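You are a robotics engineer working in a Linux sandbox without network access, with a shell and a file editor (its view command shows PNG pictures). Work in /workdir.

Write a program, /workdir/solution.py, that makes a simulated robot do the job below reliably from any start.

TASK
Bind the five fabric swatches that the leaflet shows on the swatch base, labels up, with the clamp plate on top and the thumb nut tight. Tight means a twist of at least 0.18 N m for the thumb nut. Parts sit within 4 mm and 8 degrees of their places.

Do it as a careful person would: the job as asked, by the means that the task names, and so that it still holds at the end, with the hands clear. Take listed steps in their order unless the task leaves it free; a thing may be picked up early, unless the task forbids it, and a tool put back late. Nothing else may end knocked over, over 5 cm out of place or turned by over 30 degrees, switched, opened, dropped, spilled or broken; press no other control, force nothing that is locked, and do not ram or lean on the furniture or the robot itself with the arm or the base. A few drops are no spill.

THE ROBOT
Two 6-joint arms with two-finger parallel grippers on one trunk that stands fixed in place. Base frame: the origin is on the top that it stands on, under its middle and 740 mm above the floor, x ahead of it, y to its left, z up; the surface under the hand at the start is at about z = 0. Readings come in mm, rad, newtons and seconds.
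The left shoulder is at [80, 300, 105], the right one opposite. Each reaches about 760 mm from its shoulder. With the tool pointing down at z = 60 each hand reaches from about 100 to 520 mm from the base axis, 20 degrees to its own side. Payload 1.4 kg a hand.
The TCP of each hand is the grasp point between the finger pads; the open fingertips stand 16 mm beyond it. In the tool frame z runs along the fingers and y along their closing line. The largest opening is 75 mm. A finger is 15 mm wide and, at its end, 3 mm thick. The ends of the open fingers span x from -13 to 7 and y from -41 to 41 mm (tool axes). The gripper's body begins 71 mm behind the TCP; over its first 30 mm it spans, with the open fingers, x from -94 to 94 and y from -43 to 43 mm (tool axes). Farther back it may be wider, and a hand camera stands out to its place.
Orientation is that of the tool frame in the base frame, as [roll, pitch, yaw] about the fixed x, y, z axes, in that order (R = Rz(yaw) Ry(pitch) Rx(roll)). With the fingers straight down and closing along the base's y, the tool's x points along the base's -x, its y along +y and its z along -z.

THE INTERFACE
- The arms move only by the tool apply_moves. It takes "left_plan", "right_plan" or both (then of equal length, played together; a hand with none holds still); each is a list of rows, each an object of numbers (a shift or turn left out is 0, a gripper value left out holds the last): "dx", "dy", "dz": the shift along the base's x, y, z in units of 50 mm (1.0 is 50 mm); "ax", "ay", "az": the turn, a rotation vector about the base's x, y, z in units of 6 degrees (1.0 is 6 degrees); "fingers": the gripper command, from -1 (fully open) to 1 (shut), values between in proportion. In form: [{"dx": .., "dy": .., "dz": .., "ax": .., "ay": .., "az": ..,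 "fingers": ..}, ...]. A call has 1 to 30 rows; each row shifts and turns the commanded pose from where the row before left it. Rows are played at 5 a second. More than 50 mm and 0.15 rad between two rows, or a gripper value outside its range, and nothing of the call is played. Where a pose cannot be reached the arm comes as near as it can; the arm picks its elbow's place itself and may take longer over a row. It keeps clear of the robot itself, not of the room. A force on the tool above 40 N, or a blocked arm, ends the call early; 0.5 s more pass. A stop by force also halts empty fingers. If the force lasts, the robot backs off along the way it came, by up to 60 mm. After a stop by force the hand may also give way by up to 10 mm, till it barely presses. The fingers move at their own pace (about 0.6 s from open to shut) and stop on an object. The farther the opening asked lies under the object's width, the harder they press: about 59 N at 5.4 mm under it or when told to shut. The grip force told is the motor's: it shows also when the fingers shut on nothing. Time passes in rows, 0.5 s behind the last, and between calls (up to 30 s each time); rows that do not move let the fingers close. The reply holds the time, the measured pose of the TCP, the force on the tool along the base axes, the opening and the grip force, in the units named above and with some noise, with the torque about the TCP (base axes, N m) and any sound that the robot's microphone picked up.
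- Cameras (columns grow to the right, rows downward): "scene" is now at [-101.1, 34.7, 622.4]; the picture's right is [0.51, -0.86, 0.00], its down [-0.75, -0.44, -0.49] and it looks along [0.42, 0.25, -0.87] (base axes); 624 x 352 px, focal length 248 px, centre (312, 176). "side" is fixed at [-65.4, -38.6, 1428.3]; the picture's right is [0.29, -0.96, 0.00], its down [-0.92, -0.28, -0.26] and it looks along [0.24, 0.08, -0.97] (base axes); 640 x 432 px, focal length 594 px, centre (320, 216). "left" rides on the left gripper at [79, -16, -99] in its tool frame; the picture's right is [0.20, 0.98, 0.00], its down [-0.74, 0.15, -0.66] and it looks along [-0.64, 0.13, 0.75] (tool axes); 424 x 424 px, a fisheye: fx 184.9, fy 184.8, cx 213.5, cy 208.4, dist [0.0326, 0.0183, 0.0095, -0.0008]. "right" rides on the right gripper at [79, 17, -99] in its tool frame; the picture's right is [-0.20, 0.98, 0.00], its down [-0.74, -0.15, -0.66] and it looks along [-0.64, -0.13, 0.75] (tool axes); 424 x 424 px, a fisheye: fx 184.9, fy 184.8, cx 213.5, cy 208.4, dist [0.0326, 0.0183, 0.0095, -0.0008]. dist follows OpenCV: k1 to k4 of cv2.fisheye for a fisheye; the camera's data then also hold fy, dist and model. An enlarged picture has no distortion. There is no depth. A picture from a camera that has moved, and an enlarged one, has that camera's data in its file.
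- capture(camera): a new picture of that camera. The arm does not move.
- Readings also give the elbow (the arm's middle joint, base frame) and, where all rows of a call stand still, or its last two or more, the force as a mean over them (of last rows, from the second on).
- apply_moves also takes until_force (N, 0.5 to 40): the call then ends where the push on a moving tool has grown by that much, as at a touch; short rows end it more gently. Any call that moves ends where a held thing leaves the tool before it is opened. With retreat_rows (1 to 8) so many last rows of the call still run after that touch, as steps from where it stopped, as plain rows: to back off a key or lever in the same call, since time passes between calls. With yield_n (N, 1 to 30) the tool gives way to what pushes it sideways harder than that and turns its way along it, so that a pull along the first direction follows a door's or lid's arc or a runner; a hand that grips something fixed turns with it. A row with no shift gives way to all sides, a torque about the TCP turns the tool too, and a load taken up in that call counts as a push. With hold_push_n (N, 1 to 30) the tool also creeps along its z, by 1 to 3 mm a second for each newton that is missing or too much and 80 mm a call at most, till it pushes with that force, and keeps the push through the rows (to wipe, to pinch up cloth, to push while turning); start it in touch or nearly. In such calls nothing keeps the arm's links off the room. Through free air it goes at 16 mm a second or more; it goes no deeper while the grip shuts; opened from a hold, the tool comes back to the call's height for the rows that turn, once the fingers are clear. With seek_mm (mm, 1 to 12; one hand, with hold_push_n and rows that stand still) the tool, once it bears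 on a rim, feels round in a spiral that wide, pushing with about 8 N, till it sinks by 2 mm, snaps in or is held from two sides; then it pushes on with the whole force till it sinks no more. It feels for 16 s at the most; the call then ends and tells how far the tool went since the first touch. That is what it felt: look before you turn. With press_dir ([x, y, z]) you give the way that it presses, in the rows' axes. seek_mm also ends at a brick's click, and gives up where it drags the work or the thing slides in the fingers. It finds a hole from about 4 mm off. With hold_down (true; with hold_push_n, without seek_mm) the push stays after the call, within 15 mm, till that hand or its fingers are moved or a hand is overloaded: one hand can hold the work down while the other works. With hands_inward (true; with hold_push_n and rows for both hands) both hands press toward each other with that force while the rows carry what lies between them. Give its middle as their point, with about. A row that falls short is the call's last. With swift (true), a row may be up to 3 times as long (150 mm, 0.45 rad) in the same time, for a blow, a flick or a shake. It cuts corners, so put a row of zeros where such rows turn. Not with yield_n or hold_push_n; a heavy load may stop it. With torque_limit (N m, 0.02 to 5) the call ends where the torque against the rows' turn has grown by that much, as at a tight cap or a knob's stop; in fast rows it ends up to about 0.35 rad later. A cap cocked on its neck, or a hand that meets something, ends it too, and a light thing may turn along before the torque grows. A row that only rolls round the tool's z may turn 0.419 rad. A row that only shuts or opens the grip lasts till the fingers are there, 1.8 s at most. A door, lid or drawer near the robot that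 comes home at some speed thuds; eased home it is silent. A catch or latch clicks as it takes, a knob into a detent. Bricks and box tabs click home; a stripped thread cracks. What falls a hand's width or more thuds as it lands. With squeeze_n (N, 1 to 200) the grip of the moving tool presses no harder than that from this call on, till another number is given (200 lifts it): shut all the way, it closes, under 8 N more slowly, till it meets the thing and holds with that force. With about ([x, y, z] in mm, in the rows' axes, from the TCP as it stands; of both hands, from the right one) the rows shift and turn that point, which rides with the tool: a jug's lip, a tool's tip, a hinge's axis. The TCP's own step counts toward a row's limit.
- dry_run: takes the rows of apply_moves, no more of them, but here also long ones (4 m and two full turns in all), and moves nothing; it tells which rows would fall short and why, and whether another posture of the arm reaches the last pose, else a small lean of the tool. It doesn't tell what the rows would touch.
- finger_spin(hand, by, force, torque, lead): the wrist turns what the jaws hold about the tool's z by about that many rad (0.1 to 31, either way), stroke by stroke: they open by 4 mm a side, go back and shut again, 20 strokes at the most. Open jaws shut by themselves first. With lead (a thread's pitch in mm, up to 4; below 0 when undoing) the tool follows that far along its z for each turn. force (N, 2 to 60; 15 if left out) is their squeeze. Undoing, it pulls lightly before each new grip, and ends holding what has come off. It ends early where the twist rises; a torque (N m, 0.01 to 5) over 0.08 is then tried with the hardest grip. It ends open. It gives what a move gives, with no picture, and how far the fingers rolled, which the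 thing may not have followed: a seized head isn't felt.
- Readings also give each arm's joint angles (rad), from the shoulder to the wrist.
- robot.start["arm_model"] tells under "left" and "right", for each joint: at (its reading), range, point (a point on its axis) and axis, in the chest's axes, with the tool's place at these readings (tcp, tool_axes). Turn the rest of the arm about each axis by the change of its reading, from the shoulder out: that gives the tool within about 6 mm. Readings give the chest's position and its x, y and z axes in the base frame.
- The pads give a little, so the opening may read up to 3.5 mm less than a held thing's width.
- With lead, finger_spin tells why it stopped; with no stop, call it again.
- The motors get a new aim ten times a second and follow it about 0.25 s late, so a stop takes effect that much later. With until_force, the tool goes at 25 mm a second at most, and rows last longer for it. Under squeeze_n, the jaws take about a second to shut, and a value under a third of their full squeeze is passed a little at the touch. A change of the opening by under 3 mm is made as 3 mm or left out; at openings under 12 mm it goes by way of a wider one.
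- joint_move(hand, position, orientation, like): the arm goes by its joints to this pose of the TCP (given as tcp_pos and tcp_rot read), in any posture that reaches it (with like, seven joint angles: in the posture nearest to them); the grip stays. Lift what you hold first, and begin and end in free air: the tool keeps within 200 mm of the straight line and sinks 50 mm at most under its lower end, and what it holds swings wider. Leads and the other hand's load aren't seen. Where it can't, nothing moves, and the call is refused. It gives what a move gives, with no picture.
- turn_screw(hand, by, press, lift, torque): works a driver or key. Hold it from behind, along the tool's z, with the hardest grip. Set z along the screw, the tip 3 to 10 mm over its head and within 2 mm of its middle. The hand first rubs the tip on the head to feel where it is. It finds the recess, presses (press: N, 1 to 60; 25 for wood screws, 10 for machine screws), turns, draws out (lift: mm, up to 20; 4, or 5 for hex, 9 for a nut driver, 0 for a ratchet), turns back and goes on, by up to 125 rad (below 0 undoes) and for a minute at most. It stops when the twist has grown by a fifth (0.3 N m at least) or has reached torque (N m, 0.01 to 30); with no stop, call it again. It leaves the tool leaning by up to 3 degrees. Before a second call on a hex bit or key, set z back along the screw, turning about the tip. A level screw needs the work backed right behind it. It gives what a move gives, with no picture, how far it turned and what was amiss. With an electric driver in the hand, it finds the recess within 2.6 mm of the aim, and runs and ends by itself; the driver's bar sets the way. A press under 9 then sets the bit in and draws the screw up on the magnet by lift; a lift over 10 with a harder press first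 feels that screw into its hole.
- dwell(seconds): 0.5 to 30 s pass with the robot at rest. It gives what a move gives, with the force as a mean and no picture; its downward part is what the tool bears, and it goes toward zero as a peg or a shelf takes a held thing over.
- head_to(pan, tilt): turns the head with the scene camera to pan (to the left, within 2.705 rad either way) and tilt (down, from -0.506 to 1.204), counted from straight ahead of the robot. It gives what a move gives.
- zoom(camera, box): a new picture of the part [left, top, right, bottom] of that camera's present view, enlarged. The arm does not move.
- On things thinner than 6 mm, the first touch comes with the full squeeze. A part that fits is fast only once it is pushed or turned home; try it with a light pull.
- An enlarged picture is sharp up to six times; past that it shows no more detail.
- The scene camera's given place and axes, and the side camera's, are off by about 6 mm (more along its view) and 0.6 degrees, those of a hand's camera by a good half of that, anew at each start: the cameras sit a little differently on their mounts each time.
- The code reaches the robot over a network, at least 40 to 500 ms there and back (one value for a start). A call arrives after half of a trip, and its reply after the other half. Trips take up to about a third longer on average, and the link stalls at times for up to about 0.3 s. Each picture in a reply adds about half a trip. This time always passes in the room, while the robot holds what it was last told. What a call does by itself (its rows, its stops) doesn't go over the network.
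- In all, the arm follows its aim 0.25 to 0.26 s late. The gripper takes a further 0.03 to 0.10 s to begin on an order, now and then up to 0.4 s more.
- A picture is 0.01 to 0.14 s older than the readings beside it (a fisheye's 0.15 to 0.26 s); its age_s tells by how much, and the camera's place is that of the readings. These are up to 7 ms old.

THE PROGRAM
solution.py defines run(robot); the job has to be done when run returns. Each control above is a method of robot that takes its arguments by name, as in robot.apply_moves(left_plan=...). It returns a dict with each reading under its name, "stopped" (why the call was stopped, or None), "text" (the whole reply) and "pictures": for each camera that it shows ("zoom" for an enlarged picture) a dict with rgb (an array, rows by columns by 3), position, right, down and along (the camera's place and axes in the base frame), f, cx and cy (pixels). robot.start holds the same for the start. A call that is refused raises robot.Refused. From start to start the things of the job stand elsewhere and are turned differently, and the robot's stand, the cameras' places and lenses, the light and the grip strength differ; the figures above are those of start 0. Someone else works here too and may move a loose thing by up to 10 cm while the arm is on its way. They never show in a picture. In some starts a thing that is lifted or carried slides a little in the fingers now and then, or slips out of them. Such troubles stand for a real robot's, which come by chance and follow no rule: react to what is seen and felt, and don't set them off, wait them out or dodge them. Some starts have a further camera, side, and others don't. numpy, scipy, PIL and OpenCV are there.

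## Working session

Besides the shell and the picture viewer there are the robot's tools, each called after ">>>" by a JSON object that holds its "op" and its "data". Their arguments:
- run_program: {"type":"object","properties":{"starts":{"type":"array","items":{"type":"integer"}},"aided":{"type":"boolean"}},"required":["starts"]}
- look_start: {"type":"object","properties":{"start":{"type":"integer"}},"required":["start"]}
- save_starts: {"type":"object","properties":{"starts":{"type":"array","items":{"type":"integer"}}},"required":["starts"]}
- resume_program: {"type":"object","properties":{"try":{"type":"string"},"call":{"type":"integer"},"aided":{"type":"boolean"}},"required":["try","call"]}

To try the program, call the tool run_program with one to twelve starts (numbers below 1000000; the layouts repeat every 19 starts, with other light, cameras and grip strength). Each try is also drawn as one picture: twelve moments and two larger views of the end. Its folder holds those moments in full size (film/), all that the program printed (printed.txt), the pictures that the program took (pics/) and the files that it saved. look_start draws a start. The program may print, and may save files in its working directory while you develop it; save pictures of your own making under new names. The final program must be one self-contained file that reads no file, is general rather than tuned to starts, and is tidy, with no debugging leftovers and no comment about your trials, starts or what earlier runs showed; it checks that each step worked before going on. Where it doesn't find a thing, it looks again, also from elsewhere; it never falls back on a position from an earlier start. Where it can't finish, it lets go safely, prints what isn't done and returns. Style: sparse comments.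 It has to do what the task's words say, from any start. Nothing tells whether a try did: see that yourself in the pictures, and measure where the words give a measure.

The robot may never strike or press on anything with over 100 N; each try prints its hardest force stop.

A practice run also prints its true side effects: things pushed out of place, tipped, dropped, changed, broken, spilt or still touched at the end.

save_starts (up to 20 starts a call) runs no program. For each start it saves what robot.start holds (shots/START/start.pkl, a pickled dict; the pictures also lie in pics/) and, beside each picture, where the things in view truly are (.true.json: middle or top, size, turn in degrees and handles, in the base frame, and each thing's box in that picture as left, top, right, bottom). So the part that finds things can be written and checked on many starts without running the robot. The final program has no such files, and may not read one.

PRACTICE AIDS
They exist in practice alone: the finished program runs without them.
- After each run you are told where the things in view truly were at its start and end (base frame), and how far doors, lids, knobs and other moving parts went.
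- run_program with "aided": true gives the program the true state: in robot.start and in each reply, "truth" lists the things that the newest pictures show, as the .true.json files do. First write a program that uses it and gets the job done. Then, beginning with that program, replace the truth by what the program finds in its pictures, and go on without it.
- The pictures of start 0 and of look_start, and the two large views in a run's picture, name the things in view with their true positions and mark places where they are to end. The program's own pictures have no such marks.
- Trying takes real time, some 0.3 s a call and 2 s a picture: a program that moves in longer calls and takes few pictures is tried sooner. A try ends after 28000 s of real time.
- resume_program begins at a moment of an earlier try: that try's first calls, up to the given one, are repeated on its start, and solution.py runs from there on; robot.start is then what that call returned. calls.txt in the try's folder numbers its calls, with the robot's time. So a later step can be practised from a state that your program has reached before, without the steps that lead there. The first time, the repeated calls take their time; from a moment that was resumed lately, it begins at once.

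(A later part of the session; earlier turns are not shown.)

```bash
cd /workdir; ls; wc -l src/*.py
```

```text
__pycache__
exp
pics
runs
shots
solution.py
src
start0
tmp
tools
  219 src/a_geometry.py
  151 src/b_things.py
  375 src/c_world.py
  129 src/d_find.py
  118 src/e_body.py
  281 src/f_plan.py
  387 src/g_job.py
 1660 total
```

```bash
cd /workdir; cat src/a_geometry.py src/b_things.py src/c_world.py
```

```text
"""Binds five swatches on the swatch base, lays the clamp plate on top and tightens the thumb nut.

Lengths are in mm. Every part has its frame on its underside, at the hole for the threaded post,
with x toward the label, so that all frames line up in the finished stack.
"""
import itertools
import math

import cv2
import numpy as np
from scipy.ndimage import binary_fill_holes
from scipy.spatial import ConvexHull
from scipy.spatial.transform import Rotation

SIDE = {"left": 1, "right": -1}
DEG = math.pi / 180


class Failed(Exception):
    """A step did not work."""


# ---------------------------------------------------------------- geometry

def rot(v):
    angle = math.sqrt(v[0] * v[0] + v[1] * v[1] + v[2] * v[2])
    if angle < 1e-12:
        return np.eye(3)
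    k = np.array([[0, -v[2], v[1]], [v[2], 0, -v[0]], [-v[1], v[0], 0]]) / angle
    return np.eye(3) + math.sin(angle) * k + (1 - math.cos(angle)) * k @ k


def rotvec(R):
    return Rotation.from_matrix(R[:3, :3]).as_rotvec()


def pose(p=(0, 0, 0), R=None):
    T = np.eye(4)
    T[:3, 3] = p
    if R is not None:
        T[:3, :3] = R
    return T


def flat(x, y, yaw, z=0.0):
    return pose((x, y, z), rot((0, 0, yaw)))


def twist(v):
    return pose(v[:3], rot(v[3:6]))


def inv(T):
    return pose(-T[:3, :3].T @ T[:3, 3], T[:3, :3].T)


def apply(T, points):
    """Moves points by one pose, or by each of many."""
    moved = np.asarray(points, float) @ np.swapaxes(T[..., :3, :3], -1, -2)
    return moved + (T[:3, 3] if T.ndim == 2 else T[..., None, :3, 3])


def shifted(T, d):
    return pose(d) @ T


def between(A, B, t):
    return pose(A[:3, 3] + t * (B[:3, 3] - A[:3, 3]), rot(t * rotvec(B[:3, :3] @ A[:3, :3].T)) @ A[:3, :3])


def heading(T):
    return math.atan2(T[1, 0], T[0, 0])


def slope(T):
    return math.acos(min(1.0, abs(T[2, 2])))


def wrap(angle):
    return (angle + math.pi) % (2 * math.pi) - math.pi


def norm(v):
    return np.linalg.norm(v, axis=-1)


def hull(points):
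    """A convex solid as the rows (normal, offset) of its faces."""
    return np.unique(ConvexHull(np.array(points, float)).equations.round(6), axis=0)


def corners(lo, hi):
    return np.array(list(itertools.product(*zip(lo, hi))), float)


def box(lo, hi):
    return hull(corners(lo, hi))


def prism(x, y, radius, z0, z1):
    turn = np.arange(8) * math.pi / 4
    return hull([(x + 1.08 * radius * math.cos(a), y + 1.08 * radius * math.sin(a), z) for a in turn for z in (z0, z1)])


class Shape:
    """A convex part of the robot or of a thing, as a solid and as points spread over it."""

    def __init__(self, points, step=25):
        points = np.array(points, float)
        spots = np.vstack([np.linspace(a, b, int(norm(b - a) / step) + 2) for a, b in itertools.combinations(points, 2)])
        self.solid = hull(points)
        spots = np.vstack([points, spots[distance(self.solid, spots) > -1]])
        _, kept = np.unique((spots / step).round(), axis=0, return_index=True)
        self.skin = spots[np.union1d(kept, np.arange(len(points)))]


def placed(solid, T):
    return solid @ inv(T)


def distance(solid, points):
    return (points @ solid[:, :3].T + solid[:, 3]).max(-1)


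def hidden(solids, eye, points, margin=0.0):
    """Which of the points have a solid between them and the eye."""
    out = np.zeros(len(points), bool)
    rays = points - eye
    for solid in solids:
        start = solid[:, :3] @ eye + solid[:, 3] - margin
        rate = rays @ solid[:, :3].T
        t = -start / np.where(abs(rate) < 1e-9, 1e-9, rate)
        enter = np.where(rate < 0, t, 0).max(1)
        leave = np.where(rate >= 0, t, 1 - (1.5 * margin + 0.5) / norm(rays)[:, None]).min(1)
        out |= enter < leave
    return out


# ---------------------------------------------------------------- the arm

DOWN = np.diag([-1.0, 1.0, -1.0])
Q_MIN = np.array([-2.583, -1.536, 0.035, -1.536, 0.035, -2.059])
Q_MAX = np.array([3.019, 2.059, 3.054, 1.536, 3.107, 2.059])
Q_ZERO = np.array([0, 0, 1, 1, 1, 0]) * math.pi / 2
LINKS = [(0, 0, 0), (20, 0, 0), (0, 0, 264), (245, 0, 60), (0, 0, -74), (0, 0, 0)]
JOINT_AXES = (2, 1, 1, 1, 0, 2)
TOOL = pose((-44, 0, -166.3), DOWN)
TIP = 16.0
OPEN = 75.0


def shoulder(hand):
    return np.array([60.0, 300.0 * SIDE[hand], 105.0])


def frames(hand, q):
    """The six link frames and the tool frame, for one set of joint angles or many."""
    s = SIDE[hand]
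    angles = (np.asarray(q) - Q_ZERO) * (-s, 1, 1, 1, s, s)
    T, out = pose(shoulder(hand)), []
    for k, (link, axis) in enumerate(zip(LINKS, JOINT_AXES)):
        step = np.tile(pose(link), angles.shape[:-1] + (1, 1))
        i, j = (axis + 1) % 3, (axis + 2) % 3
        step[..., i, i] = step[..., j, j] = np.cos(angles[..., k])
        step[..., j, i] = np.sin(angles[..., k])
        step[..., i, j] = -step[..., j, i]
        T = T @ step
        out.append(T)
    return out + [T @ TOOL]


def forward(hand, q):
    return frames(hand, q)[-1]


def inverse(hand, T):
    """Joint angles for one tool pose or many, whatever the joints' limits; nan beyond the arm's length."""
    s, R = SIDE[hand], T[..., :3, :3] @ DOWN
    wrist = T[..., :3, 3] - R @ TOOL[:3, 3] - shoulder(hand)
    azimuth = np.arctan2(wrist[..., 1], wrist[..., 0])
    cos, sin = np.cos(azimuth)[..., None], np.sin(azimuth)[..., None]
    ahead, across = cos * R[..., 0, :] + sin * R[..., 1, :], cos * R[..., 1, :] - sin * R[..., 0, :]
    pitch, roll = np.arctan2(ahead[..., 2], R[..., 2, 2]), np.arctan2(across[..., 0], across[..., 1])
    lean = -np.arcsin(np.clip(across[..., 2], -1, 1))
    x, z = norm(wrist[..., :2]) - 20 + 74 * np.sin(pitch), wrist[..., 2] + 74 * np.cos(pitch)
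    a, b, d = 264, math.hypot(245, 60), np.hypot(x, z)
    d = np.where((a - b + 1 < d) & (d < a + b - 0.01), d, np.nan)
    q1 = np.arctan2(x, z) - np.arccos((a * a + d * d - b * b) / (2 * a * d))
    q2 = math.pi - np.arccos((a * a + b * b - d * d) / (2 * a * b)) + math.atan2(60, 245)
    return np.stack([-s * azimuth, q1, q2, pitch + math.pi - q1 - q2, math.pi / 2 + s * lean, s * roll], -1)


def slack(q):
    """How far the joints are from their ends and the elbow from being stretched."""
    return np.nan_to_num(np.minimum(np.minimum(q - Q_MIN, Q_MAX - q).min(-1), (q[..., 2] - 0.55) / 3), nan=-1)


def hand_pose(p, yaw, tilt=0.0):
    """Fingers down, the camera behind them as seen along yaw; tilt swings the fingers forward."""
    return pose(p, rot((0, 0, yaw)) @ rot((0, -tilt, 0)) @ DOWN)


def lens(hand):
    s = SIDE[hand]
    axes = [[0.2029 * s, -0.7385, -0.643], [0.9792, 0.1531 * s, 0.1331 * s], [0.0, -0.6567, 0.7542]]
    return pose((79.1, -16.75 * s, -98.7), Rotation.from_matrix(axes).as_matrix())


LENS = {hand: lens(hand) for hand in SIDE}
FINGER_CUTS = [(17, -6, 5.5, 3.4), (6, -15, 6, 5.4), (-14, -28, 7, 9.5), (-56, -58, 12, 27), (-76, -58, 12, 22)]
FINGERS = {s: [Shape([(x, s * y, z) for z, x0, x1, thick in pair for x in (x0, x1) for y in (0, thick)], step)
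               for pair, step in zip(zip(FINGER_CUTS, FINGER_CUTS[1:]), (6, 12, 25, 25))] for s in (1, -1)}
PALM = [Shape(corners((-96, -50, -104), (0, 50, -68))), Shape(corners((-80, -34, -210), (-8, 34, -100)))]
CAMERA_STALK = Shape(np.vstack([corners((62, -38, -132), (100, 38, -84)), corners((-20, -15, -150), (0, 15, -115))]))
LINK_SHAPES = [Shape(corners(*ends), 45) for ends in (((-42, -48, -50), (58, 48, 38)), ((-42, -50, -30), (42, 50, 305)),
                                                      ((-42, -45, -25), (280, 45, 100)), ((-38, -42, -110), (75, 42, 35)))]
FOOT_PLATES = [box((22, 300 * s - 102, 0), (98, 300 * s + 102, 5)) for s in (1, -1)]
PEDESTALS = [prism(60, 300 * s, 42, 0, 62) for s in (1, -1)]
MAST = [prism(0, 0, 56, 0, 32), hull(np.vstack([corners((-28, -28, 0), (28, 28, 0)), corners((-150, -28, 400), (-90, 28, 400))]))]


# ---------------------------------------------------------------- the things

ORDER = ["blue", "green", "orange", "brown", "cream", "plate"]
THICK = 10.0
BASE_TOP = 16.0
POSTS = [(0.0, 86.5), (30.0, 76.0)]
POST_RADIUS = 3.0
NUT_HEIGHT = 14.0


def line(a, b, step, brighter=0):
    """Points and directions along an edge; brighter is 1 or -1 where its left or right side is known to be so."""
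    a, b = np.array(a, float), np.array(b, float)
    n = max(2, int(norm(b - a) / step))
    return a + np.outer((np.arange(n) + 0.5) / n, b - a), np.tile((b - a) / norm(b - a), (n, 1)), np.full(n, brighter)


def ring(x, z, radius, step):
    n = int(np.clip(2 * math.pi * radius / step, 8, 40))
    a = np.arange(n) * 2 * math.pi / n
    return (np.column_stack([x + radius * np.cos(a), radius * np.sin(a), np.full(n, z)]),
            np.column_stack([np.sin(a), -np.cos(a), np.zeros(n)]), np.zeros(n))


def flanks(x, radius, z0, z1, eye, step):
    toward = math.atan2(eye[1], eye[0] - x)
    spread = math.acos(min(1.0, radius / math.hypot(eye[0] - x, eye[1])))
    ends = [(x + radius * math.cos(a), radius * math.sin(a)) for a in (toward + spread, toward - spread)]
    return [line((*ends[0], z1), (*ends[0], z0), step), line((*ends[1], z0), (*ends[1], z1), step)]


class Block:
    """A flat box. Its edges() are the lines that a camera at eye sees, as points and directions."""
    periods = 2

    def __init__(self, x0, x1, half, height, colour):
        self.lo, self.hi = np.array([x0, -half, 0.0]), np.array([x1, half, height])
        self.colour, self.pale = np.array(colour), colour[0] > -0.25
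        self.middle = (self.lo + self.hi) / 2
        self.shape = Shape(corners(self.lo, self.hi), 12)
        self.solids = [self.shape.solid]
        self.footprint = np.array(list(itertools.product(
            np.linspace(x0, x1, math.ceil((x1 - x0) / 20) + 1), np.linspace(-half, half, math.ceil(half / 12) + 1), [3])))

    def outline(self):
        (x0, y0, _), (x1, y1, _) = self.lo, self.hi
        return np.array([(x0, y0), (x0, y1), (x1, y1), (x1, y0)])

    def edges(self, eye, pixel):
        out, top, step = [], self.hi[2], max(2.5, 7 * pixel)
        points = self.outline()
        for a, b in zip(points, np.roll(points, -1, 0)):
            along = (b - a) / norm(b - a)
            a, b = a + 2 * along, b - 2 * along
            facing = (eye[:2] - a) @ (-along[1], along[0])
            side = top * facing / norm(eye - (*(a + b) / 2, top)) / pixel
            if side > 6:
                out += [line((*a, 0), (*b, 0), step), line((*a, top), (*b, top), step)]
            elif side > 0 and not self.pale:
                out.append(line((*a, 0), (*b, 0), step, 1))
            else:
                out.append(line((*a, top), (*b, top), step, -1 if side > 0.7 else 0))
        return out


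class Swatch(Block):
    periods = 1

    def __init__(self, length, colour):
        super().__init__(-20, length - 20, 28, THICK, colour)
        self.label = self.hi[0] - 12

    def edges(self, eye, pixel):
        out, step = super().edges(eye, pixel), max(2.0, 5 * pixel)
        out += [ring(x, THICK + 0.2, radius, step) for radius, coarsest in ((3.45, 0.9), (6.6, 0.45))
                for x, _ in POSTS if pixel < coarsest]
        if pixel < 1.0:
            a, b = self.label - 6.05, self.label + 6.05
            out += [line((a, -14, THICK), (a, 14, THICK), step), line((b, 14, THICK), (b, -14, THICK), step)]
        return out


class Plate(Block):
    def __init__(self, colour):
        super().__init__(-20, 50, 28, THICK, colour)

    def edges(self, eye, pixel):
        holes = [ring(x, THICK, 3.65, max(1.5, 5 * pixel)) for x, _ in POSTS]
        return super().edges(eye, pixel) + (holes if pixel < 0.9 else [])


class Base(Block):
    periods = 1

    def __init__(self, colour):
        super().__init__(-35, 220, 47, BASE_TOP, colour)
        self.solids += [prism(x, 0, POST_RADIUS, BASE_TOP, top) for x, top in POSTS]

    def edges(self, eye, pixel):
        out = super().edges(eye, pixel)
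        if pixel < 0.8:
            for x, top in POSTS:
                out += flanks(x, POST_RADIUS - 0.1, BASE_TOP + 6, top - 3, eye, max(3.0, 5 * pixel))
        return out


class Nut(Block):
    periods = 0

    def __init__(self, colour):
        super().__init__(-13, 13, 13, NUT_HEIGHT, colour)
        self.solids = [prism(0, 0, 12.2, 0, NUT_HEIGHT)]

    def edges(self, eye, pixel):
        step = max(1.5, 4 * pixel)
        points, ways, signs = ring(0, 0, 12.7, step)
        facing = (points[:, :2] * (eye[:2] - points[:, :2])).sum(1) > 0
        points[:, 2] = np.where(facing, 4.1, NUT_HEIGHT - 0.6)
        out = [(points[k], ways[k], signs[k]) for k in (facing, ~facing) if k.any()]
        if facing.sum() > len(facing) / 3:
            out += flanks(0, 12.8, 5, NUT_HEIGHT - 2, eye, step)
        return out + ([ring(0, NUT_HEIGHT, 3.25, step)] if pixel < 0.9 else [])


def jaw_edges():
    """The outline of the open fingertips as the hand's own camera sees it."""
    inner = [(4, 0.66, 17.3), (-6.3, 0.66, 17.2), (-15.6, 0.62, 6.8)]
    outer = [(5.1, 3.6, 15), (5.1, 7.55, -7)]
    return [line(np.multiply(a, (1, s, 1)) + (0, s * OPEN / 2, 0), np.multiply(b, (1, s, 1)) + (0, s * OPEN / 2, 0), 0.8)
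            for s in (1, -1) for a, b in (inner[:2], inner[1:], outer)]


# Colours are relative to the table's: brightness, red over green and blue over green, as logarithms.
THINGS = {
    "pink book": Block(-105, 105, 74, 18, (-0.32, 0.36, 0.02)),
    "brown book": Block(-105, 105, 74, 18, (-0.98, 0.26, -0.19)),
    "base": Base((-0.18, 0.08, -0.19)),
    "blue": Swatch(210, (-0.86, -0.14, 0.29)),
    "green": Swatch(185, (-0.73, -0.14, -0.42)),
    "orange": Swatch(160, (-0.71, 0.53, -0.43)),
    "purple": Swatch(160, (-0.74, 0.37, 0.33)),
    "brown": Swatch(135, (-0.65, 0.17, -0.14)),
    "cream": Swatch(110, (-0.07, 0.04, -0.11)),
    "grey": Swatch(110, (-0.47, -0.01, 0.05)),
    "plate": Plate((-0.96, 0.32, -0.22)),
    "nut": Nut((-0.45, 0.2, -0.48)),
}
LEAFLET_FACE = np.array([(0, -210, 0), (0, 210, 0), (148, 210, 265), (148, -210, 265)], float)
LEAFLET = np.vstack([LEAFLET_FACE, [(195, -210, 0), (195, 210, 0)]])


# ---------------------------------------------------------------- pictures

class View:
    """A picture with its lens, the camera's pose as read, and the arms' state at the time."""

    def __init__(self, camera, picture, q, width):
        self.camera, self.q, self.width = camera, dict(q), dict(width)
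        axes = np.column_stack([picture["right"], picture["down"], picture["along"]])
        self.read = pose(picture["position"], Rotation.from_matrix(axes).as_matrix())
        if camera in SIDE:
            exact = inverse(camera, self.read @ inv(LENS[camera]))
            if np.isfinite(exact).all():
                self.q[camera] = exact
        self.focal = np.array([picture["f"], picture.get("fy", picture["f"])])
        self.centre = np.array([picture["cx"], picture["cy"]]) - 0.5
        self.fisheye = picture.get("dist") if picture.get("model") == "fisheye" else None
        self.rgb = np.asarray(picture["rgb"])
        self.size = np.array(self.rgb.shape[1::-1])
< truncated lines 391-442 >
...one thing that lie on edges in one view."""

    def __init__(self, view, name, edges):
        self.view, self.name = view, name
        self.points, self.ways, self.signs = (np.concatenate(part) for part in zip(*edges))
        self.groups = np.repeat(np.arange(len(edges)), [len(edge[0]) for edge in edges])

    def keep(self, chosen):
        self.points, self.ways, self.signs, self.groups = (
            part[chosen] for part in (self.points, self.ways, self.signs, self.groups))

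    def project(self, eye, T):
        relative = inv(eye) @ T
        pixels = self.view.project(apply(relative, self.points))
        tangents = self.view.project(apply(relative, self.points + 0.1 * self.ways)) - pixels
        return pixels, tangents[:, ::-1] * (1, -1) / (norm(tangents)[:, None] + 1e-12)

    def rates(self, eye, T):
        """How the pixels move with a shift and a turn (about the base origin) of the thing."""
        points, back = apply(T, self.points), inv(eye)
        pixels = self.view.project(apply(back, points))
        moves = [0 * points + axis for axis in np.eye(3)] + [np.cross(axis, points) for axis in np.eye(3)]
        return np.stack([(self.view.project(apply(back, points + 1e-5 * m)) - pixels) / 1e-5 for m in moves], -1)


# ---------------------------------------------------------------- what is where

def spread(mm, degrees):
    return np.r_[np.broadcast_to(mm, 3), np.broadcast_to(degrees, 3) * DEG]


LYING = spread((4, 4, 0.02), (0.02, 0.02, 4))
PLAY = np.array([0.08, 0.08, 0.08, 0.16, 0.16, 0.2]) * DEG
EDGE_NOISE = 1.2


class World:
    """One Kalman filter for the errors of the arms and cameras and for the poses of the things.

    A thing's pose is kept relative to its holder: the table (None), a hand or the swatch base.
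    """

    def __init__(self):
        priors = {"scene": spread((4, 4, 8), 0.6)}
        for hand in SIDE:
            priors[hand, "foot"] = spread(14, (0.7, 0.7, 0.2))
            priors[hand, "joints"] = np.array([0.8, 1, 1, 3, 2.5, 2]) * DEG
            priors[hand, "sag"] = np.array([0.3, 0.3, 0.3, 0.3, 0.3, 0.3]) * DEG
            priors[hand, "play"] = PLAY
            priors[hand] = spread((2.2, 2.2, 4), 0.4)
        priors.update({name: LYING for name in THINGS})
        self.index = {key: np.arange(6 * k, 6 * k + 6) for k, key in enumerate(priors)}
        self.x = np.zeros(6 * len(priors))
        self.P = np.diag(np.concatenate(list(priors.values())) ** 2)
        self.nominal, self.holder = {}, {}
        self.q, self.width, self.seen_at = {}, {}, {}
        self.leaflet = None
        self.random = np.random.default_rng(0)
        for hand in SIDE:
            q = inverse(hand, hand_pose((380, 280 * SIDE[hand], 100), 0))
            tcp = self.tool(hand, q)[:3, 3]
            J = self.jacobian(lambda x: shifted(self.tool(hand, q, x), -tcp), self.arm_keys(hand))[:3]
            self.P -= self.P @ J.T @ np.linalg.solve(J @ self.P @ J.T + 25 * np.eye(3), J @ self.P)

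    def arm_keys(self, hand):
        return [(hand, part) for part in ("foot", "joints", "sag", "play")]

    def foot(self, hand, x):
        return pose(shoulder(hand)) @ twist(x[self.index[hand, "foot"]]) @ pose(-shoulder(hand))

    def joint_errors(self, hand, q, x):
        a, b, c = np.moveaxis(np.cumsum(q[..., 1:4], -1) - (0, math.pi / 2, math.pi), -1, 0)
        roll = q[..., 5]
        loads = np.stack([q[..., 0], np.sin(a), np.cos(b), 2 * np.sin(c) + np.cos(roll), np.sin(roll), roll], -1)
        return x[self.index[hand, "joints"]] + x[self.index[hand, "play"]] + x[self.index[hand, "sag"]] * loads

    def tool(self, hand, q=None, x=None):
        """Where the tool truly is when the joints read q."""
        q, x = self.q[hand] if q is None else q, self.x if x is None else x
        return self.foot(hand, x) @ forward(hand, q + self.joint_errors(hand, q, x))

    def joints(self, hand, T):
        """What the joints must read for the tool to be truly at T."""
        q = inverse(hand, inv(self.foot(hand, self.x)) @ T)
        return q - self.joint_errors(hand, q - self.joint_errors(hand, q, self.x), self.x)

    def eye(self, view, x=None):
        x = self.x if x is None else x
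        mount = view.read if view.camera == "scene" else self.tool(view.camera, view.q[view.camera], x) @ LENS[view.camera]
        return mount @ twist(x[self.index[view.camera]])

    def own(self, name, x=None):
        """A thing's pose relative to its holder."""
        x, middle = self.x if x is None else x, THINGS[name].middle
        return self.nominal[name] @ pose(middle) @ twist(x[self.index[name]]) @ pose(-middle)

    def pose(self, name, q=None, x=None):
        if name is None:
            return np.eye(4)
        if name in SIDE:
            return self.tool(name, (q or self.q)[name], x)
        return self.pose(self.holder[name], q, x) @ self.own(name, x)

    def solids(self, name):
        return [placed(solid, self.pose(name)) for solid in THINGS[name].solids]

    def keys(self, name):
        return [] if name is None else self.arm_keys(name) if name in SIDE else [name] + self.keys(self.holder[name])

    def put(self, name, T, holder=None, doubt=LYING):
        i = self.index[name]
        self.nominal[name], self.holder[name] = T, holder
        self.x[i] = self.P[i, :] = self.P[:, i] = 0
        self.P[i, i] = doubt ** 2

    def relabel(self, name, turn):
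        """Takes another frame for a part that looks the same in it."""
        i, back = self.index[name], np.kron(np.eye(2), turn[:3, :3].T)
        self.nominal[name] = self.nominal[name] @ turn
        self.x[i], self.P[i, :] = back @ self.x[i], back @ self.P[i, :]
        self.P[:, i] = self.P[:, i] @ back.T

    def loosen(self, name, doubt):
        self.P[self.index[name], self.index[name]] += doubt ** 2

    def forget(self, name):
        self.holder.pop(name, None)

    def known(self):
        """The things whose place is known."""
        return [name for name, holder in self.holder.items() if holder != "base" or "base" in self.holder]

    def stack(self):
        return [name for name in ORDER + ["nut"] if self.holder.get(name) == "base"]

    def held(self, hand):
        return next((name for name, holder in self.holder.items() if holder == hand), None)

    def jacobian(self, function, keys, x=None):
        x = self.x if x is None else x
        back, J = inv(function(x)), np.zeros((6, len(x)))
        for i in np.concatenate([self.index[key] for key in keys]):
            step = x.copy()
            step[i] += 1e-6
            D = (function(step) @ back) / 1e-6
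            J[:, i] = D[0, 3], D[1, 3], D[2, 3], D[2, 1], D[0, 2], D[1, 0]
        return J

    def age(self, hand, q):
        """The joints' play is known the less the farther they have moved since the last picture."""
        moved = abs(q - self.seen_at.get(hand, q))
        self.seen_at[hand] = q
        keep = np.exp(-(moved + moved.max()) / 0.8)
        i = self.index[hand, "play"]
        self.x[i] *= keep
        self.P[i, :] *= keep[:, None]
        self.P[:, i] *= keep
        self.P[i, i] += PLAY ** 2 * (1 - keep ** 2)

    def arm_shapes(self, hand, q, width):
        """The arm's shapes with their poses, from the shoulder to the fingers; the camera's stalk comes last."""
        links = [self.foot(hand, self.x) @ F for F in frames(hand, q + self.joint_errors(hand, q, self.x))]
        fingers = [(shape, links[-1] @ pose((0, s * width / 2, 0))) for s in FINGERS for shape in FINGERS[s]]
        return list(zip(LINK_SHAPES, links)) + fingers + [(shape, links[-1]) for shape in PALM + [CAMERA_STALK]]

    def arm_solids(self, hand, q, width):
        return [placed(shape.solid, T) for shape, T in self.arm_shapes(hand, q, width)]

    def robot_solids(self, view):
        solids = PEDESTALS + MAST
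        for hand in SIDE:
            solids = solids + self.arm_solids(hand, view.q[hand], view.width[hand])[:-1 if hand == view.camera else None]
        return solids

    def outlines(self, view, names, x):
        eye, robot, out = self.eye(view, x), self.robot_solids(view), []
        poses = {name: self.pose(name, view.q, x) for name in self.known()}
        solids = {name: [placed(solid, T) for solid in THINGS[name].solids] for name, T in poses.items()}
        for name in names:
            if name in SIDE:
                out.append(Outline(view, name, jaw_edges()))
                continue
            thing, T = THINGS[name], poses[name]
            local = apply(inv(T), eye[:3, 3])
            pixel = norm(local - np.clip(local, thing.lo, thing.hi) / 2 - thing.middle / 2) / view.focal[0]
            if pixel > 2.2:
                continue
            outline = Outline(view, name, thing.edges(local, pixel))
            spots = apply(T, outline.points)
            seen = view.shows(view.project(apply(inv(eye), spots)))
            if seen.sum() < 8:
                continue
            others = [solid for other in solids if other != name for solid in solids[other]]
            seen &= ~hidden(robot + others, eye[:3, 3], spots, 0.5 + 1.5 * pixel)
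            for solid in solids[name][1:]:
                seen &= ~hidden([solid], eye[:3, 3], spots, 1.0) | (distance(solid, spots) < 0.5)
            outline.keep(seen)
            if seen.sum() >= 8 and np.linalg.eigvalsh(outline.ways.T @ outline.ways)[1] > 2.5:
                out.append(outline)
        return out

    def linearise(self, outlines, x):
        """For each outline, how its pixels move with the state."""
        eyes, things, out = {}, {}, []
        for o in outlines:
            view = o.view
            if view not in eyes:
                keys = [view.camera] + (self.arm_keys(view.camera) if view.camera in SIDE else [])
                eyes[view] = self.jacobian(lambda y: self.eye(view, y), keys, x)
            if o.name not in things:
                things[o.name] = self.jacobian(lambda y: self.pose(o.name, view.q, y), self.keys(o.name), x)
            out.append(o.rates(self.eye(view, x), self.pose(o.name, view.q, x)) @ (things[o.name] - eyes[view]))
        return out

    def traces(self, outlines, x):
        eyes = {view: self.eye(view, x) for view in {o.view for o in outlines}}
        return [o.project(eyes[o.view], self.pose(o.name, o.view.q, x)) for o in outlines]

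    def guesses(self, outlines):
        """States to start a fit from: the present one and, if it is vague, the best of many drawn round it."""
        rates = self.linearise(outlines, self.x)
        root = np.linalg.cholesky(self.P + 1e-14 * np.eye(len(self.x)))
        if max(np.median(norm((J @ root).reshape(len(J), -1))) for J in rates) < 3:
            return [self.x]
        traces = self.traces(outlines, self.x)
        every = max(1, sum(len(J) for J in rates) // 250)

        def merit(draws):
            total = 0
            for o, J, (pixels, normals) in zip(outlines, rates, traces):
                moved = pixels[::every] + np.moveaxis(J[::every] @ (root @ draws.T), 2, 0)
                total = total + o.view.edge_strength(moved, normals[::every]).sum(1)
            return total

        draws = self.random.normal(size=(1500, len(self.x))) * 1.15
        for width in (0.25, 0.12):
            best = draws[np.argsort(-merit(draws))[:12]]
            trials = best[:, None] + width * self.random.normal(size=(12, 60, len(self.x)))
            trials[:, 0] = best
            draws = trials[np.arange(12), merit(trials.reshape(720, -1)).reshape(12, 60).argmax(1)]
        return [self.x + root @ draw for draw in draws[np.argsort(-merit(draws))[:3]]] + [self.x]

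    def refine(self, views, names, x):
        """Pulls the outlines onto the pictures' edges. Returns state, covariance and what each edge bore out."""
        prior = np.linalg.inv(self.P + 1e-14 * np.eye(len(x)))
        for reach in (9, 6, 4, 2.5, 2.5):
            if reach in (9, 4):
                outlines = [o for view in views for o in self.outlines(view, names, x)]
                if not outlines:
                    return x, self.P, {}
                rates = self.linearise(outlines, x)
            traces = self.traces(outlines, x)
            offsets = np.concatenate([o.view.edge_offsets(*trace, o.signs, reach) for o, trace in zip(outlines, traces)])
            J = np.vstack([np.einsum("ni,nik->nk", normals, R) for (_, normals), R in zip(traces, rates)])
            found, offsets, step = np.isfinite(offsets), np.nan_to_num(offsets), np.zeros(len(x))
            for scale in (1, 0.5, 0.3, 0.25):
                weights = found / (1 + ((offsets - J @ step) / (scale * reach)) ** 2) ** 2 / EDGE_NOISE ** 2
                information = prior + J.T @ (J * weights[:, None])
                left = offsets - J @ step
                step = np.linalg.solve(information, J.T @ (weights * offsets) + prior @ (self.x - x))
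            x = x + step
        hits, tally = found & (abs(left) < 1.6), {}
        for o, part in zip(outlines, np.split(hits, np.cumsum([len(o.points) for o in outlines]))):
            tally.setdefault(o.name, []).extend(
                (part[o.groups == g].sum(), (o.groups == g).sum()) for g in np.unique(o.groups))
        return x, np.linalg.inv(information), tally

    def fit(self, views, names, needed=()):
        """Learns from the views. Returns, for the things in view, whether they are where they were thought to be.

        Nothing is learnt unless the needed things are borne out.
        """
        names, verdict = [name for name in names if name in self.known() or name in SIDE], {}
        for view in views:
            if view.camera in SIDE:
                self.age(view.camera, view.q[view.camera])
        outlines = [o for view in views for o in self.outlines(view, names, self.x)]
        starts = self.guesses(outlines) if outlines else []
        while starts:
            best = None
            for start in starts:
                result = self.refine(views, names, start)
                hits, total = np.sum([(0, 0)] + [edge for edges in result[2].values() for edge in edges], 0)
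                if best is None or hits > best[0]:
                    best = hits, result
                if hits > 0.88 * total:
                    break
            x, P, tally = best[1]
            good = {name: borne_out(edges) for name, edges in tally.items()}
            verdict.update(good)
            if all(good.values()):
                if all(good.get(name) for name in needed):
                    self.x, self.P = x, (P + P.T) / 2
                break
            names = [name for name in tally if good[name]]
            starts = [x] if names else []
        return verdict


def borne_out(edges):
    """Whether enough of a thing's edges, each given as (points found, points tried), were found."""
    shares = [hits / tried for hits, tried in edges if tried >= 3]
    hits, tried = np.sum(edges, 0)
    return bool(len(shares) >= 2 and hits > 0.55 * tried and np.mean(shares) > 0.62)
```

```bash
cd /workdir; sed -n 1,75p src/c_world.py; cat src/d_find.py
```

```text
# ---------------------------------------------------------------- pictures

class View:
    """A picture with its lens, the camera's pose as read, and the arms' state at the time."""

    def __init__(self, camera, picture, q, width):
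        self.camera, self.q, self.width = camera, dict(q), dict(width)
        axes = np.column_stack([picture["right"], picture["down"], picture["along"]])
        self.read = pose(picture["position"], Rotation.from_matrix(axes).as_matrix())
        if camera in SIDE:
            exact = inverse(camera, self.read @ inv(LENS[camera]))
            if np.isfinite(exact).all():
                self.q[camera] = exact
        self.focal = np.array([picture["f"], picture.get("fy", picture["f"])])
        self.centre = np.array([picture["cx"], picture["cy"]]) - 0.5
        self.fisheye = picture.get("dist") if picture.get("model") == "fisheye" else None
        self.rgb = np.asarray(picture["rgb"])
        self.size = np.array(self.rgb.shape[1::-1])
        self.smooth = cv2.GaussianBlur(self.rgb.astype(np.float32), (0, 0), 0.7)
        self.tensor = None

    def project(self, points):
        """Pixels of points given in the camera's frame."""
        if self.fisheye is None:
            return points[..., :2] / np.maximum(points[..., 2:], 1e-3) * self.focal + self.centre
        r = norm(points[..., :2]) + 1e-9
        t = np.arctan2(r, points[..., 2])
        bent = t * np.polyval([*self.fisheye[::-1], 1], t * t)
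        return points[..., :2] * (bent / r)[..., None] * self.focal + self.centre

    def shows(self, pixels, border=4):
        inside = ((pixels > border) & (pixels < self.size - 1 - border)).all(-1)
        if self.fisheye is not None:
            inside &= norm((pixels - self.centre) / self.focal) < 1.17
        return inside

    def sample(self, pixels, image=None):
        pixels = np.asarray(pixels, np.float32)
        grid = pixels.reshape(len(pixels), -1, 2)
        found = cv2.remap(self.smooth if image is None else image, grid, None, cv2.INTER_LINEAR,
                          borderMode=cv2.BORDER_REPLICATE)
        return found.reshape(pixels.shape[:-1] + (-1,))

    def edge_offsets(self, pixels, normals, signs, reach):
        """How far along its normal the best edge lies from each pixel; nan where there is none."""
        s = np.arange(-reach - 1.5, reach + 1.51, 0.5)
        across = pixels[:, None] + s[:, None] * normals[:, None]
        tangents = normals[:, None, ::-1] * (1, -1)
        profile = sum(self.sample(across + k * tangents) for k in (-1.5, -0.5, 0.5, 1.5)) / 4
        change = profile[:, 2:] - profile[:, :-2]
        slopes = cv2.GaussianBlur(norm(change) * (change.sum(-1) * signs[:, None] >= 0), (5, 1), 1)
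        a, b, c, s = slopes[:, :-2], slopes[:, 1:-1], slopes[:, 2:], s[2:-2]
        merit = np.where((b > a) & (b >= c) & (b > 2.5), b * np.exp(-0.7 * (s / reach) ** 2), 0)
        rows, best = np.arange(len(pixels)), merit.argmax(1)
        a, b, c = a[rows, best], b[rows, best], c[rows, best]
        return np.where(merit[rows, best] > 0, s[best] + 0.25 * (a - c) / np.minimum(a - 2 * b + c, -1e-6), np.nan)

    def edge_strength(self, pixels, normals):
        """From 0 to 1, how well an edge with that normal is borne out near each pixel."""
        if self.tensor is None:
            gx, gy = (cv2.Sobel(self.smooth, cv2.CV_32F, *d, scale=1 / 8) for d in ((1, 0), (0, 1)))
            tensor = np.dstack([(gx * gx).sum(2), (gx * gy).sum(2), (gy * gy).sum(2)])
            self.tensor = cv2.GaussianBlur(tensor / (tensor[..., :1] + tensor[..., 2:] + 60), (0, 0), 2)
        nx, ny = normals[..., 0], normals[..., 1]
        weights = np.stack([1.5 * nx * nx - 0.5 * ny * ny, 4 * nx * ny, 1.5 * ny * ny - 0.5 * nx * nx], -1)
        return (self.sample(pixels, self.tensor) * weights).sum(-1) / 1.5


class Outline:
    """The points of one thing that lie on edges in one view."""

    def __init__(self, view, name, edges):
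        self.view, self.name = view, name


# ---------------------------------------------------------------- finding things

CELL = 3.0
GRID = np.stack(np.meshgrid(np.arange(-60, 740, CELL), np.arange(-800, 900, CELL), [THICK], indexing="ij"), -1)[:, :, 0]


def find_leaflet(world, view):
    """The pose of the leaflet's foot, from the outline of its sheet."""
    points, ways, _ = (np.concatenate(part) for part in zip(*(
        line(a, b, 20) for a, b in zip(LEAFLET_FACE, np.roll(LEAFLET_FACE, -1, 0)))))
    back, best = inv(world.eye(view)), (0.3, None)
    places = np.stack(np.meshgrid(np.arange(380, 720, 5.0), np.arange(-400, 500, 5.0), [0.0]), -1).reshape(-1, 1, 3)
    for yaw in np.arange(-24, 25, 1.5) * DEG:
        turn = flat(0, 0, yaw)
        pixels, ahead = (view.project(apply(back, places + apply(turn, p))) for p in (points, points + ways))
        tangents = (ahead - pixels) / norm(ahead - pixels)[..., None]
        merit = (view.edge_strength(pixels, tangents[..., ::-1] * (1, -1)) * view.shows(pixels)).mean(1)
        if merit.max() > best[0]:
            best = merit.max(), shifted(turn, places[merit.argmax(), 0])
    return best[1]


def stencils(thing, yaw):
    """Filters that take the mean over a thing's top and over a band round it."""
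    half = (thing.hi - thing.lo)[:2] / 2
    n = int((norm(half) + 14) / CELL)
    cells = np.stack(np.meshgrid(*[np.arange(-n, n + 1) * CELL] * 2, indexing="ij"), -1) @ rot((0, 0, yaw))[:2, :2]
    beyond = (abs(cells) - half).max(-1) if thing.periods else norm(cells) - half[0]
    return [np.float32(part / part.sum()) for part in (beyond < -1, (beyond > 3) & (beyond < 12))]


class TopView:
    """The table's colours as seen from above, gathered from views that share one eye."""

    def __init__(self, world, views):
        self.world, self.views = world, views
        self.eye = world.eye(views[0])[:3, 3]
        rgb, self.seen = np.zeros(GRID.shape, np.float32), np.zeros(GRID.shape[:2], bool)
        for view in views:
            pixels = view.project(apply(inv(world.eye(view)), GRID))
            seen = view.shows(pixels, 1) & (norm(GRID - self.eye) < 2.4 * view.focal[0])
            rgb[seen] = view.sample(pixels)[seen]
            self.seen |= seen
        self.cover(world.robot_solids(views[0]) + FOOT_PLATES)
        if world.leaflet is not None:
            self.cover([hull(apply(world.leaflet, LEAFLET))])
        colours = np.log(rgb + 8) @ np.array([[1 / 3, 1, 0], [1 / 3, -1, -1], [1 / 3, 0, 1]], np.float32)
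        table = colours[self.seen & (abs(GRID[..., 0] - 330) < 280) & (abs(GRID[..., 1]) < 520)]
        if len(table) < 500:
            self.seen[:] = False
            table = colours[0]
        self.colours = colours - np.median(table[table[:, 0] >= np.percentile(table[:, 0], 45)], 0)
        self.nearest = np.min([self.unlike(thing.colour) for thing in THINGS.values()], 0)

    def cover(self, solids):
        seen, behind = self.seen[::2, ::2], np.zeros_like(self.seen[::2, ::2])
        below = self.eye + (GRID[::2, ::2][seen] - self.eye) * (self.eye[2] + 4) / (self.eye[2] - THICK)
        behind[seen] = hidden(solids, self.eye, below, 2.0)
        self.seen &= ~behind.repeat(2, 0).repeat(2, 1)[:len(GRID), :GRID.shape[1]]

    def unlike(self, colour):
        off = self.colours - np.float32(colour)
        off[..., 0] /= np.where(off[..., 0] < 0, 0.45, 0.2)
        off[..., 1:] /= 0.04 + 0.13 * norm(colour[1:])
        return (off ** 2).sum(-1)

    def likeness(self, thing):
        """Where it looks like the thing, and where like the table: 0.5 for yes, -0.5 for no, 0 for unseen."""
        own, table = self.unlike(thing.colour), self.unlike((0, 0, 0))
        like = cv2.medianBlur(np.uint8((own < table) & (own < np.minimum(self.nearest + 4, 9)) & self.seen), 3)
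        like = binary_fill_holes(cv2.morphologyEx(like, cv2.MORPH_CLOSE, np.ones((5, 5))))
        return [np.float32((image - 0.5) * self.seen) for image in (like, (table < 9) & ~like)]

    def candidates(self, thing, least):
        """Places and headings of the thing's middle, best first."""
        maps = self.likeness(thing)
        rows, columns = np.nonzero(cv2.blur(maps[0], (5, 5)) > 0.15)
        if not len(rows):
            return
        part = np.s_[max(rows.min() - 30, 0):rows.max() + 30, max(columns.min() - 30, 0):columns.max() + 30]
        yaws = np.arange(0, 180, 5) * DEG if thing.periods else [0.0]
        merits = np.stack([sum(cv2.filter2D(image[part], -1, stencil, borderType=cv2.BORDER_CONSTANT)
                               for image, stencil in zip(maps, stencils(thing, yaw))) for yaw in yaws], -1)
        for _ in range(3):
            i, j, k = np.unravel_index(merits.argmax(), merits.shape)
            if merits[i, j, k] < least:
                return
            spot = GRID[part][i, j]
            self.merit = merits[i, j, k]
            yield spot + (self.eye - spot) * (thing.hi[2] - THICK) / (self.eye[2] - THICK), yaws[k]
            merits[norm(GRID[part] - spot) < 0.4 * norm(thing.hi - thing.lo)] = 0

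    def detail(self, name):
        """How well a thing's holes, label or posts show where they should be."""
        thing, T, total = THINGS[name], self.world.pose(name), 0
        for view in self.views:
            eye = self.world.eye(view)
            local = apply(inv(T), eye[:3, 3])
            outline = Outline(view, name, thing.edges(local, 0.6)[len(Block.edges(thing, local, 0.6)):])
            pixels, normals = outline.project(eye, T)
            total += (view.edge_strength(pixels, normals) * view.shows(pixels)).sum()
        return total

    def confirm(self, name, spot, yaw):
        """Puts the thing into the world, the right way round, if its edges bear it out."""
        world, thing, found = self.world, THINGS[name], []
        before = world.x, world.P
        for turn in (0, math.pi)[:1 + (thing.periods == 1)]:
            world.x, world.P = before[0].copy(), before[1].copy()
            T = flat(spot[0], spot[1], yaw + turn) @ pose(-thing.middle * (1, 1, 0))
            world.put(name, T)
            if world.fit(self.views, [name], [name]).get(name):
                found.append((self.detail(name) if thing.periods == 1 else 0, T, world.x, world.P))
        if not found:
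            world.x, world.P = before
            world.forget(name)
            return False
        _, world.nominal[name], world.x, world.P = max(found, key=lambda entry: entry[0])
        self.cover(world.solids(name))
        return True

    def find(self, least=0.62):
        """Looks for all things whose place is not known."""
        self.cover([solid for name in self.world.known() for solid in self.world.solids(name)])
        for name, thing in THINGS.items():
            if name not in self.world.holder:
                any(self.confirm(name, *candidate) for candidate in self.candidates(thing, least))
```

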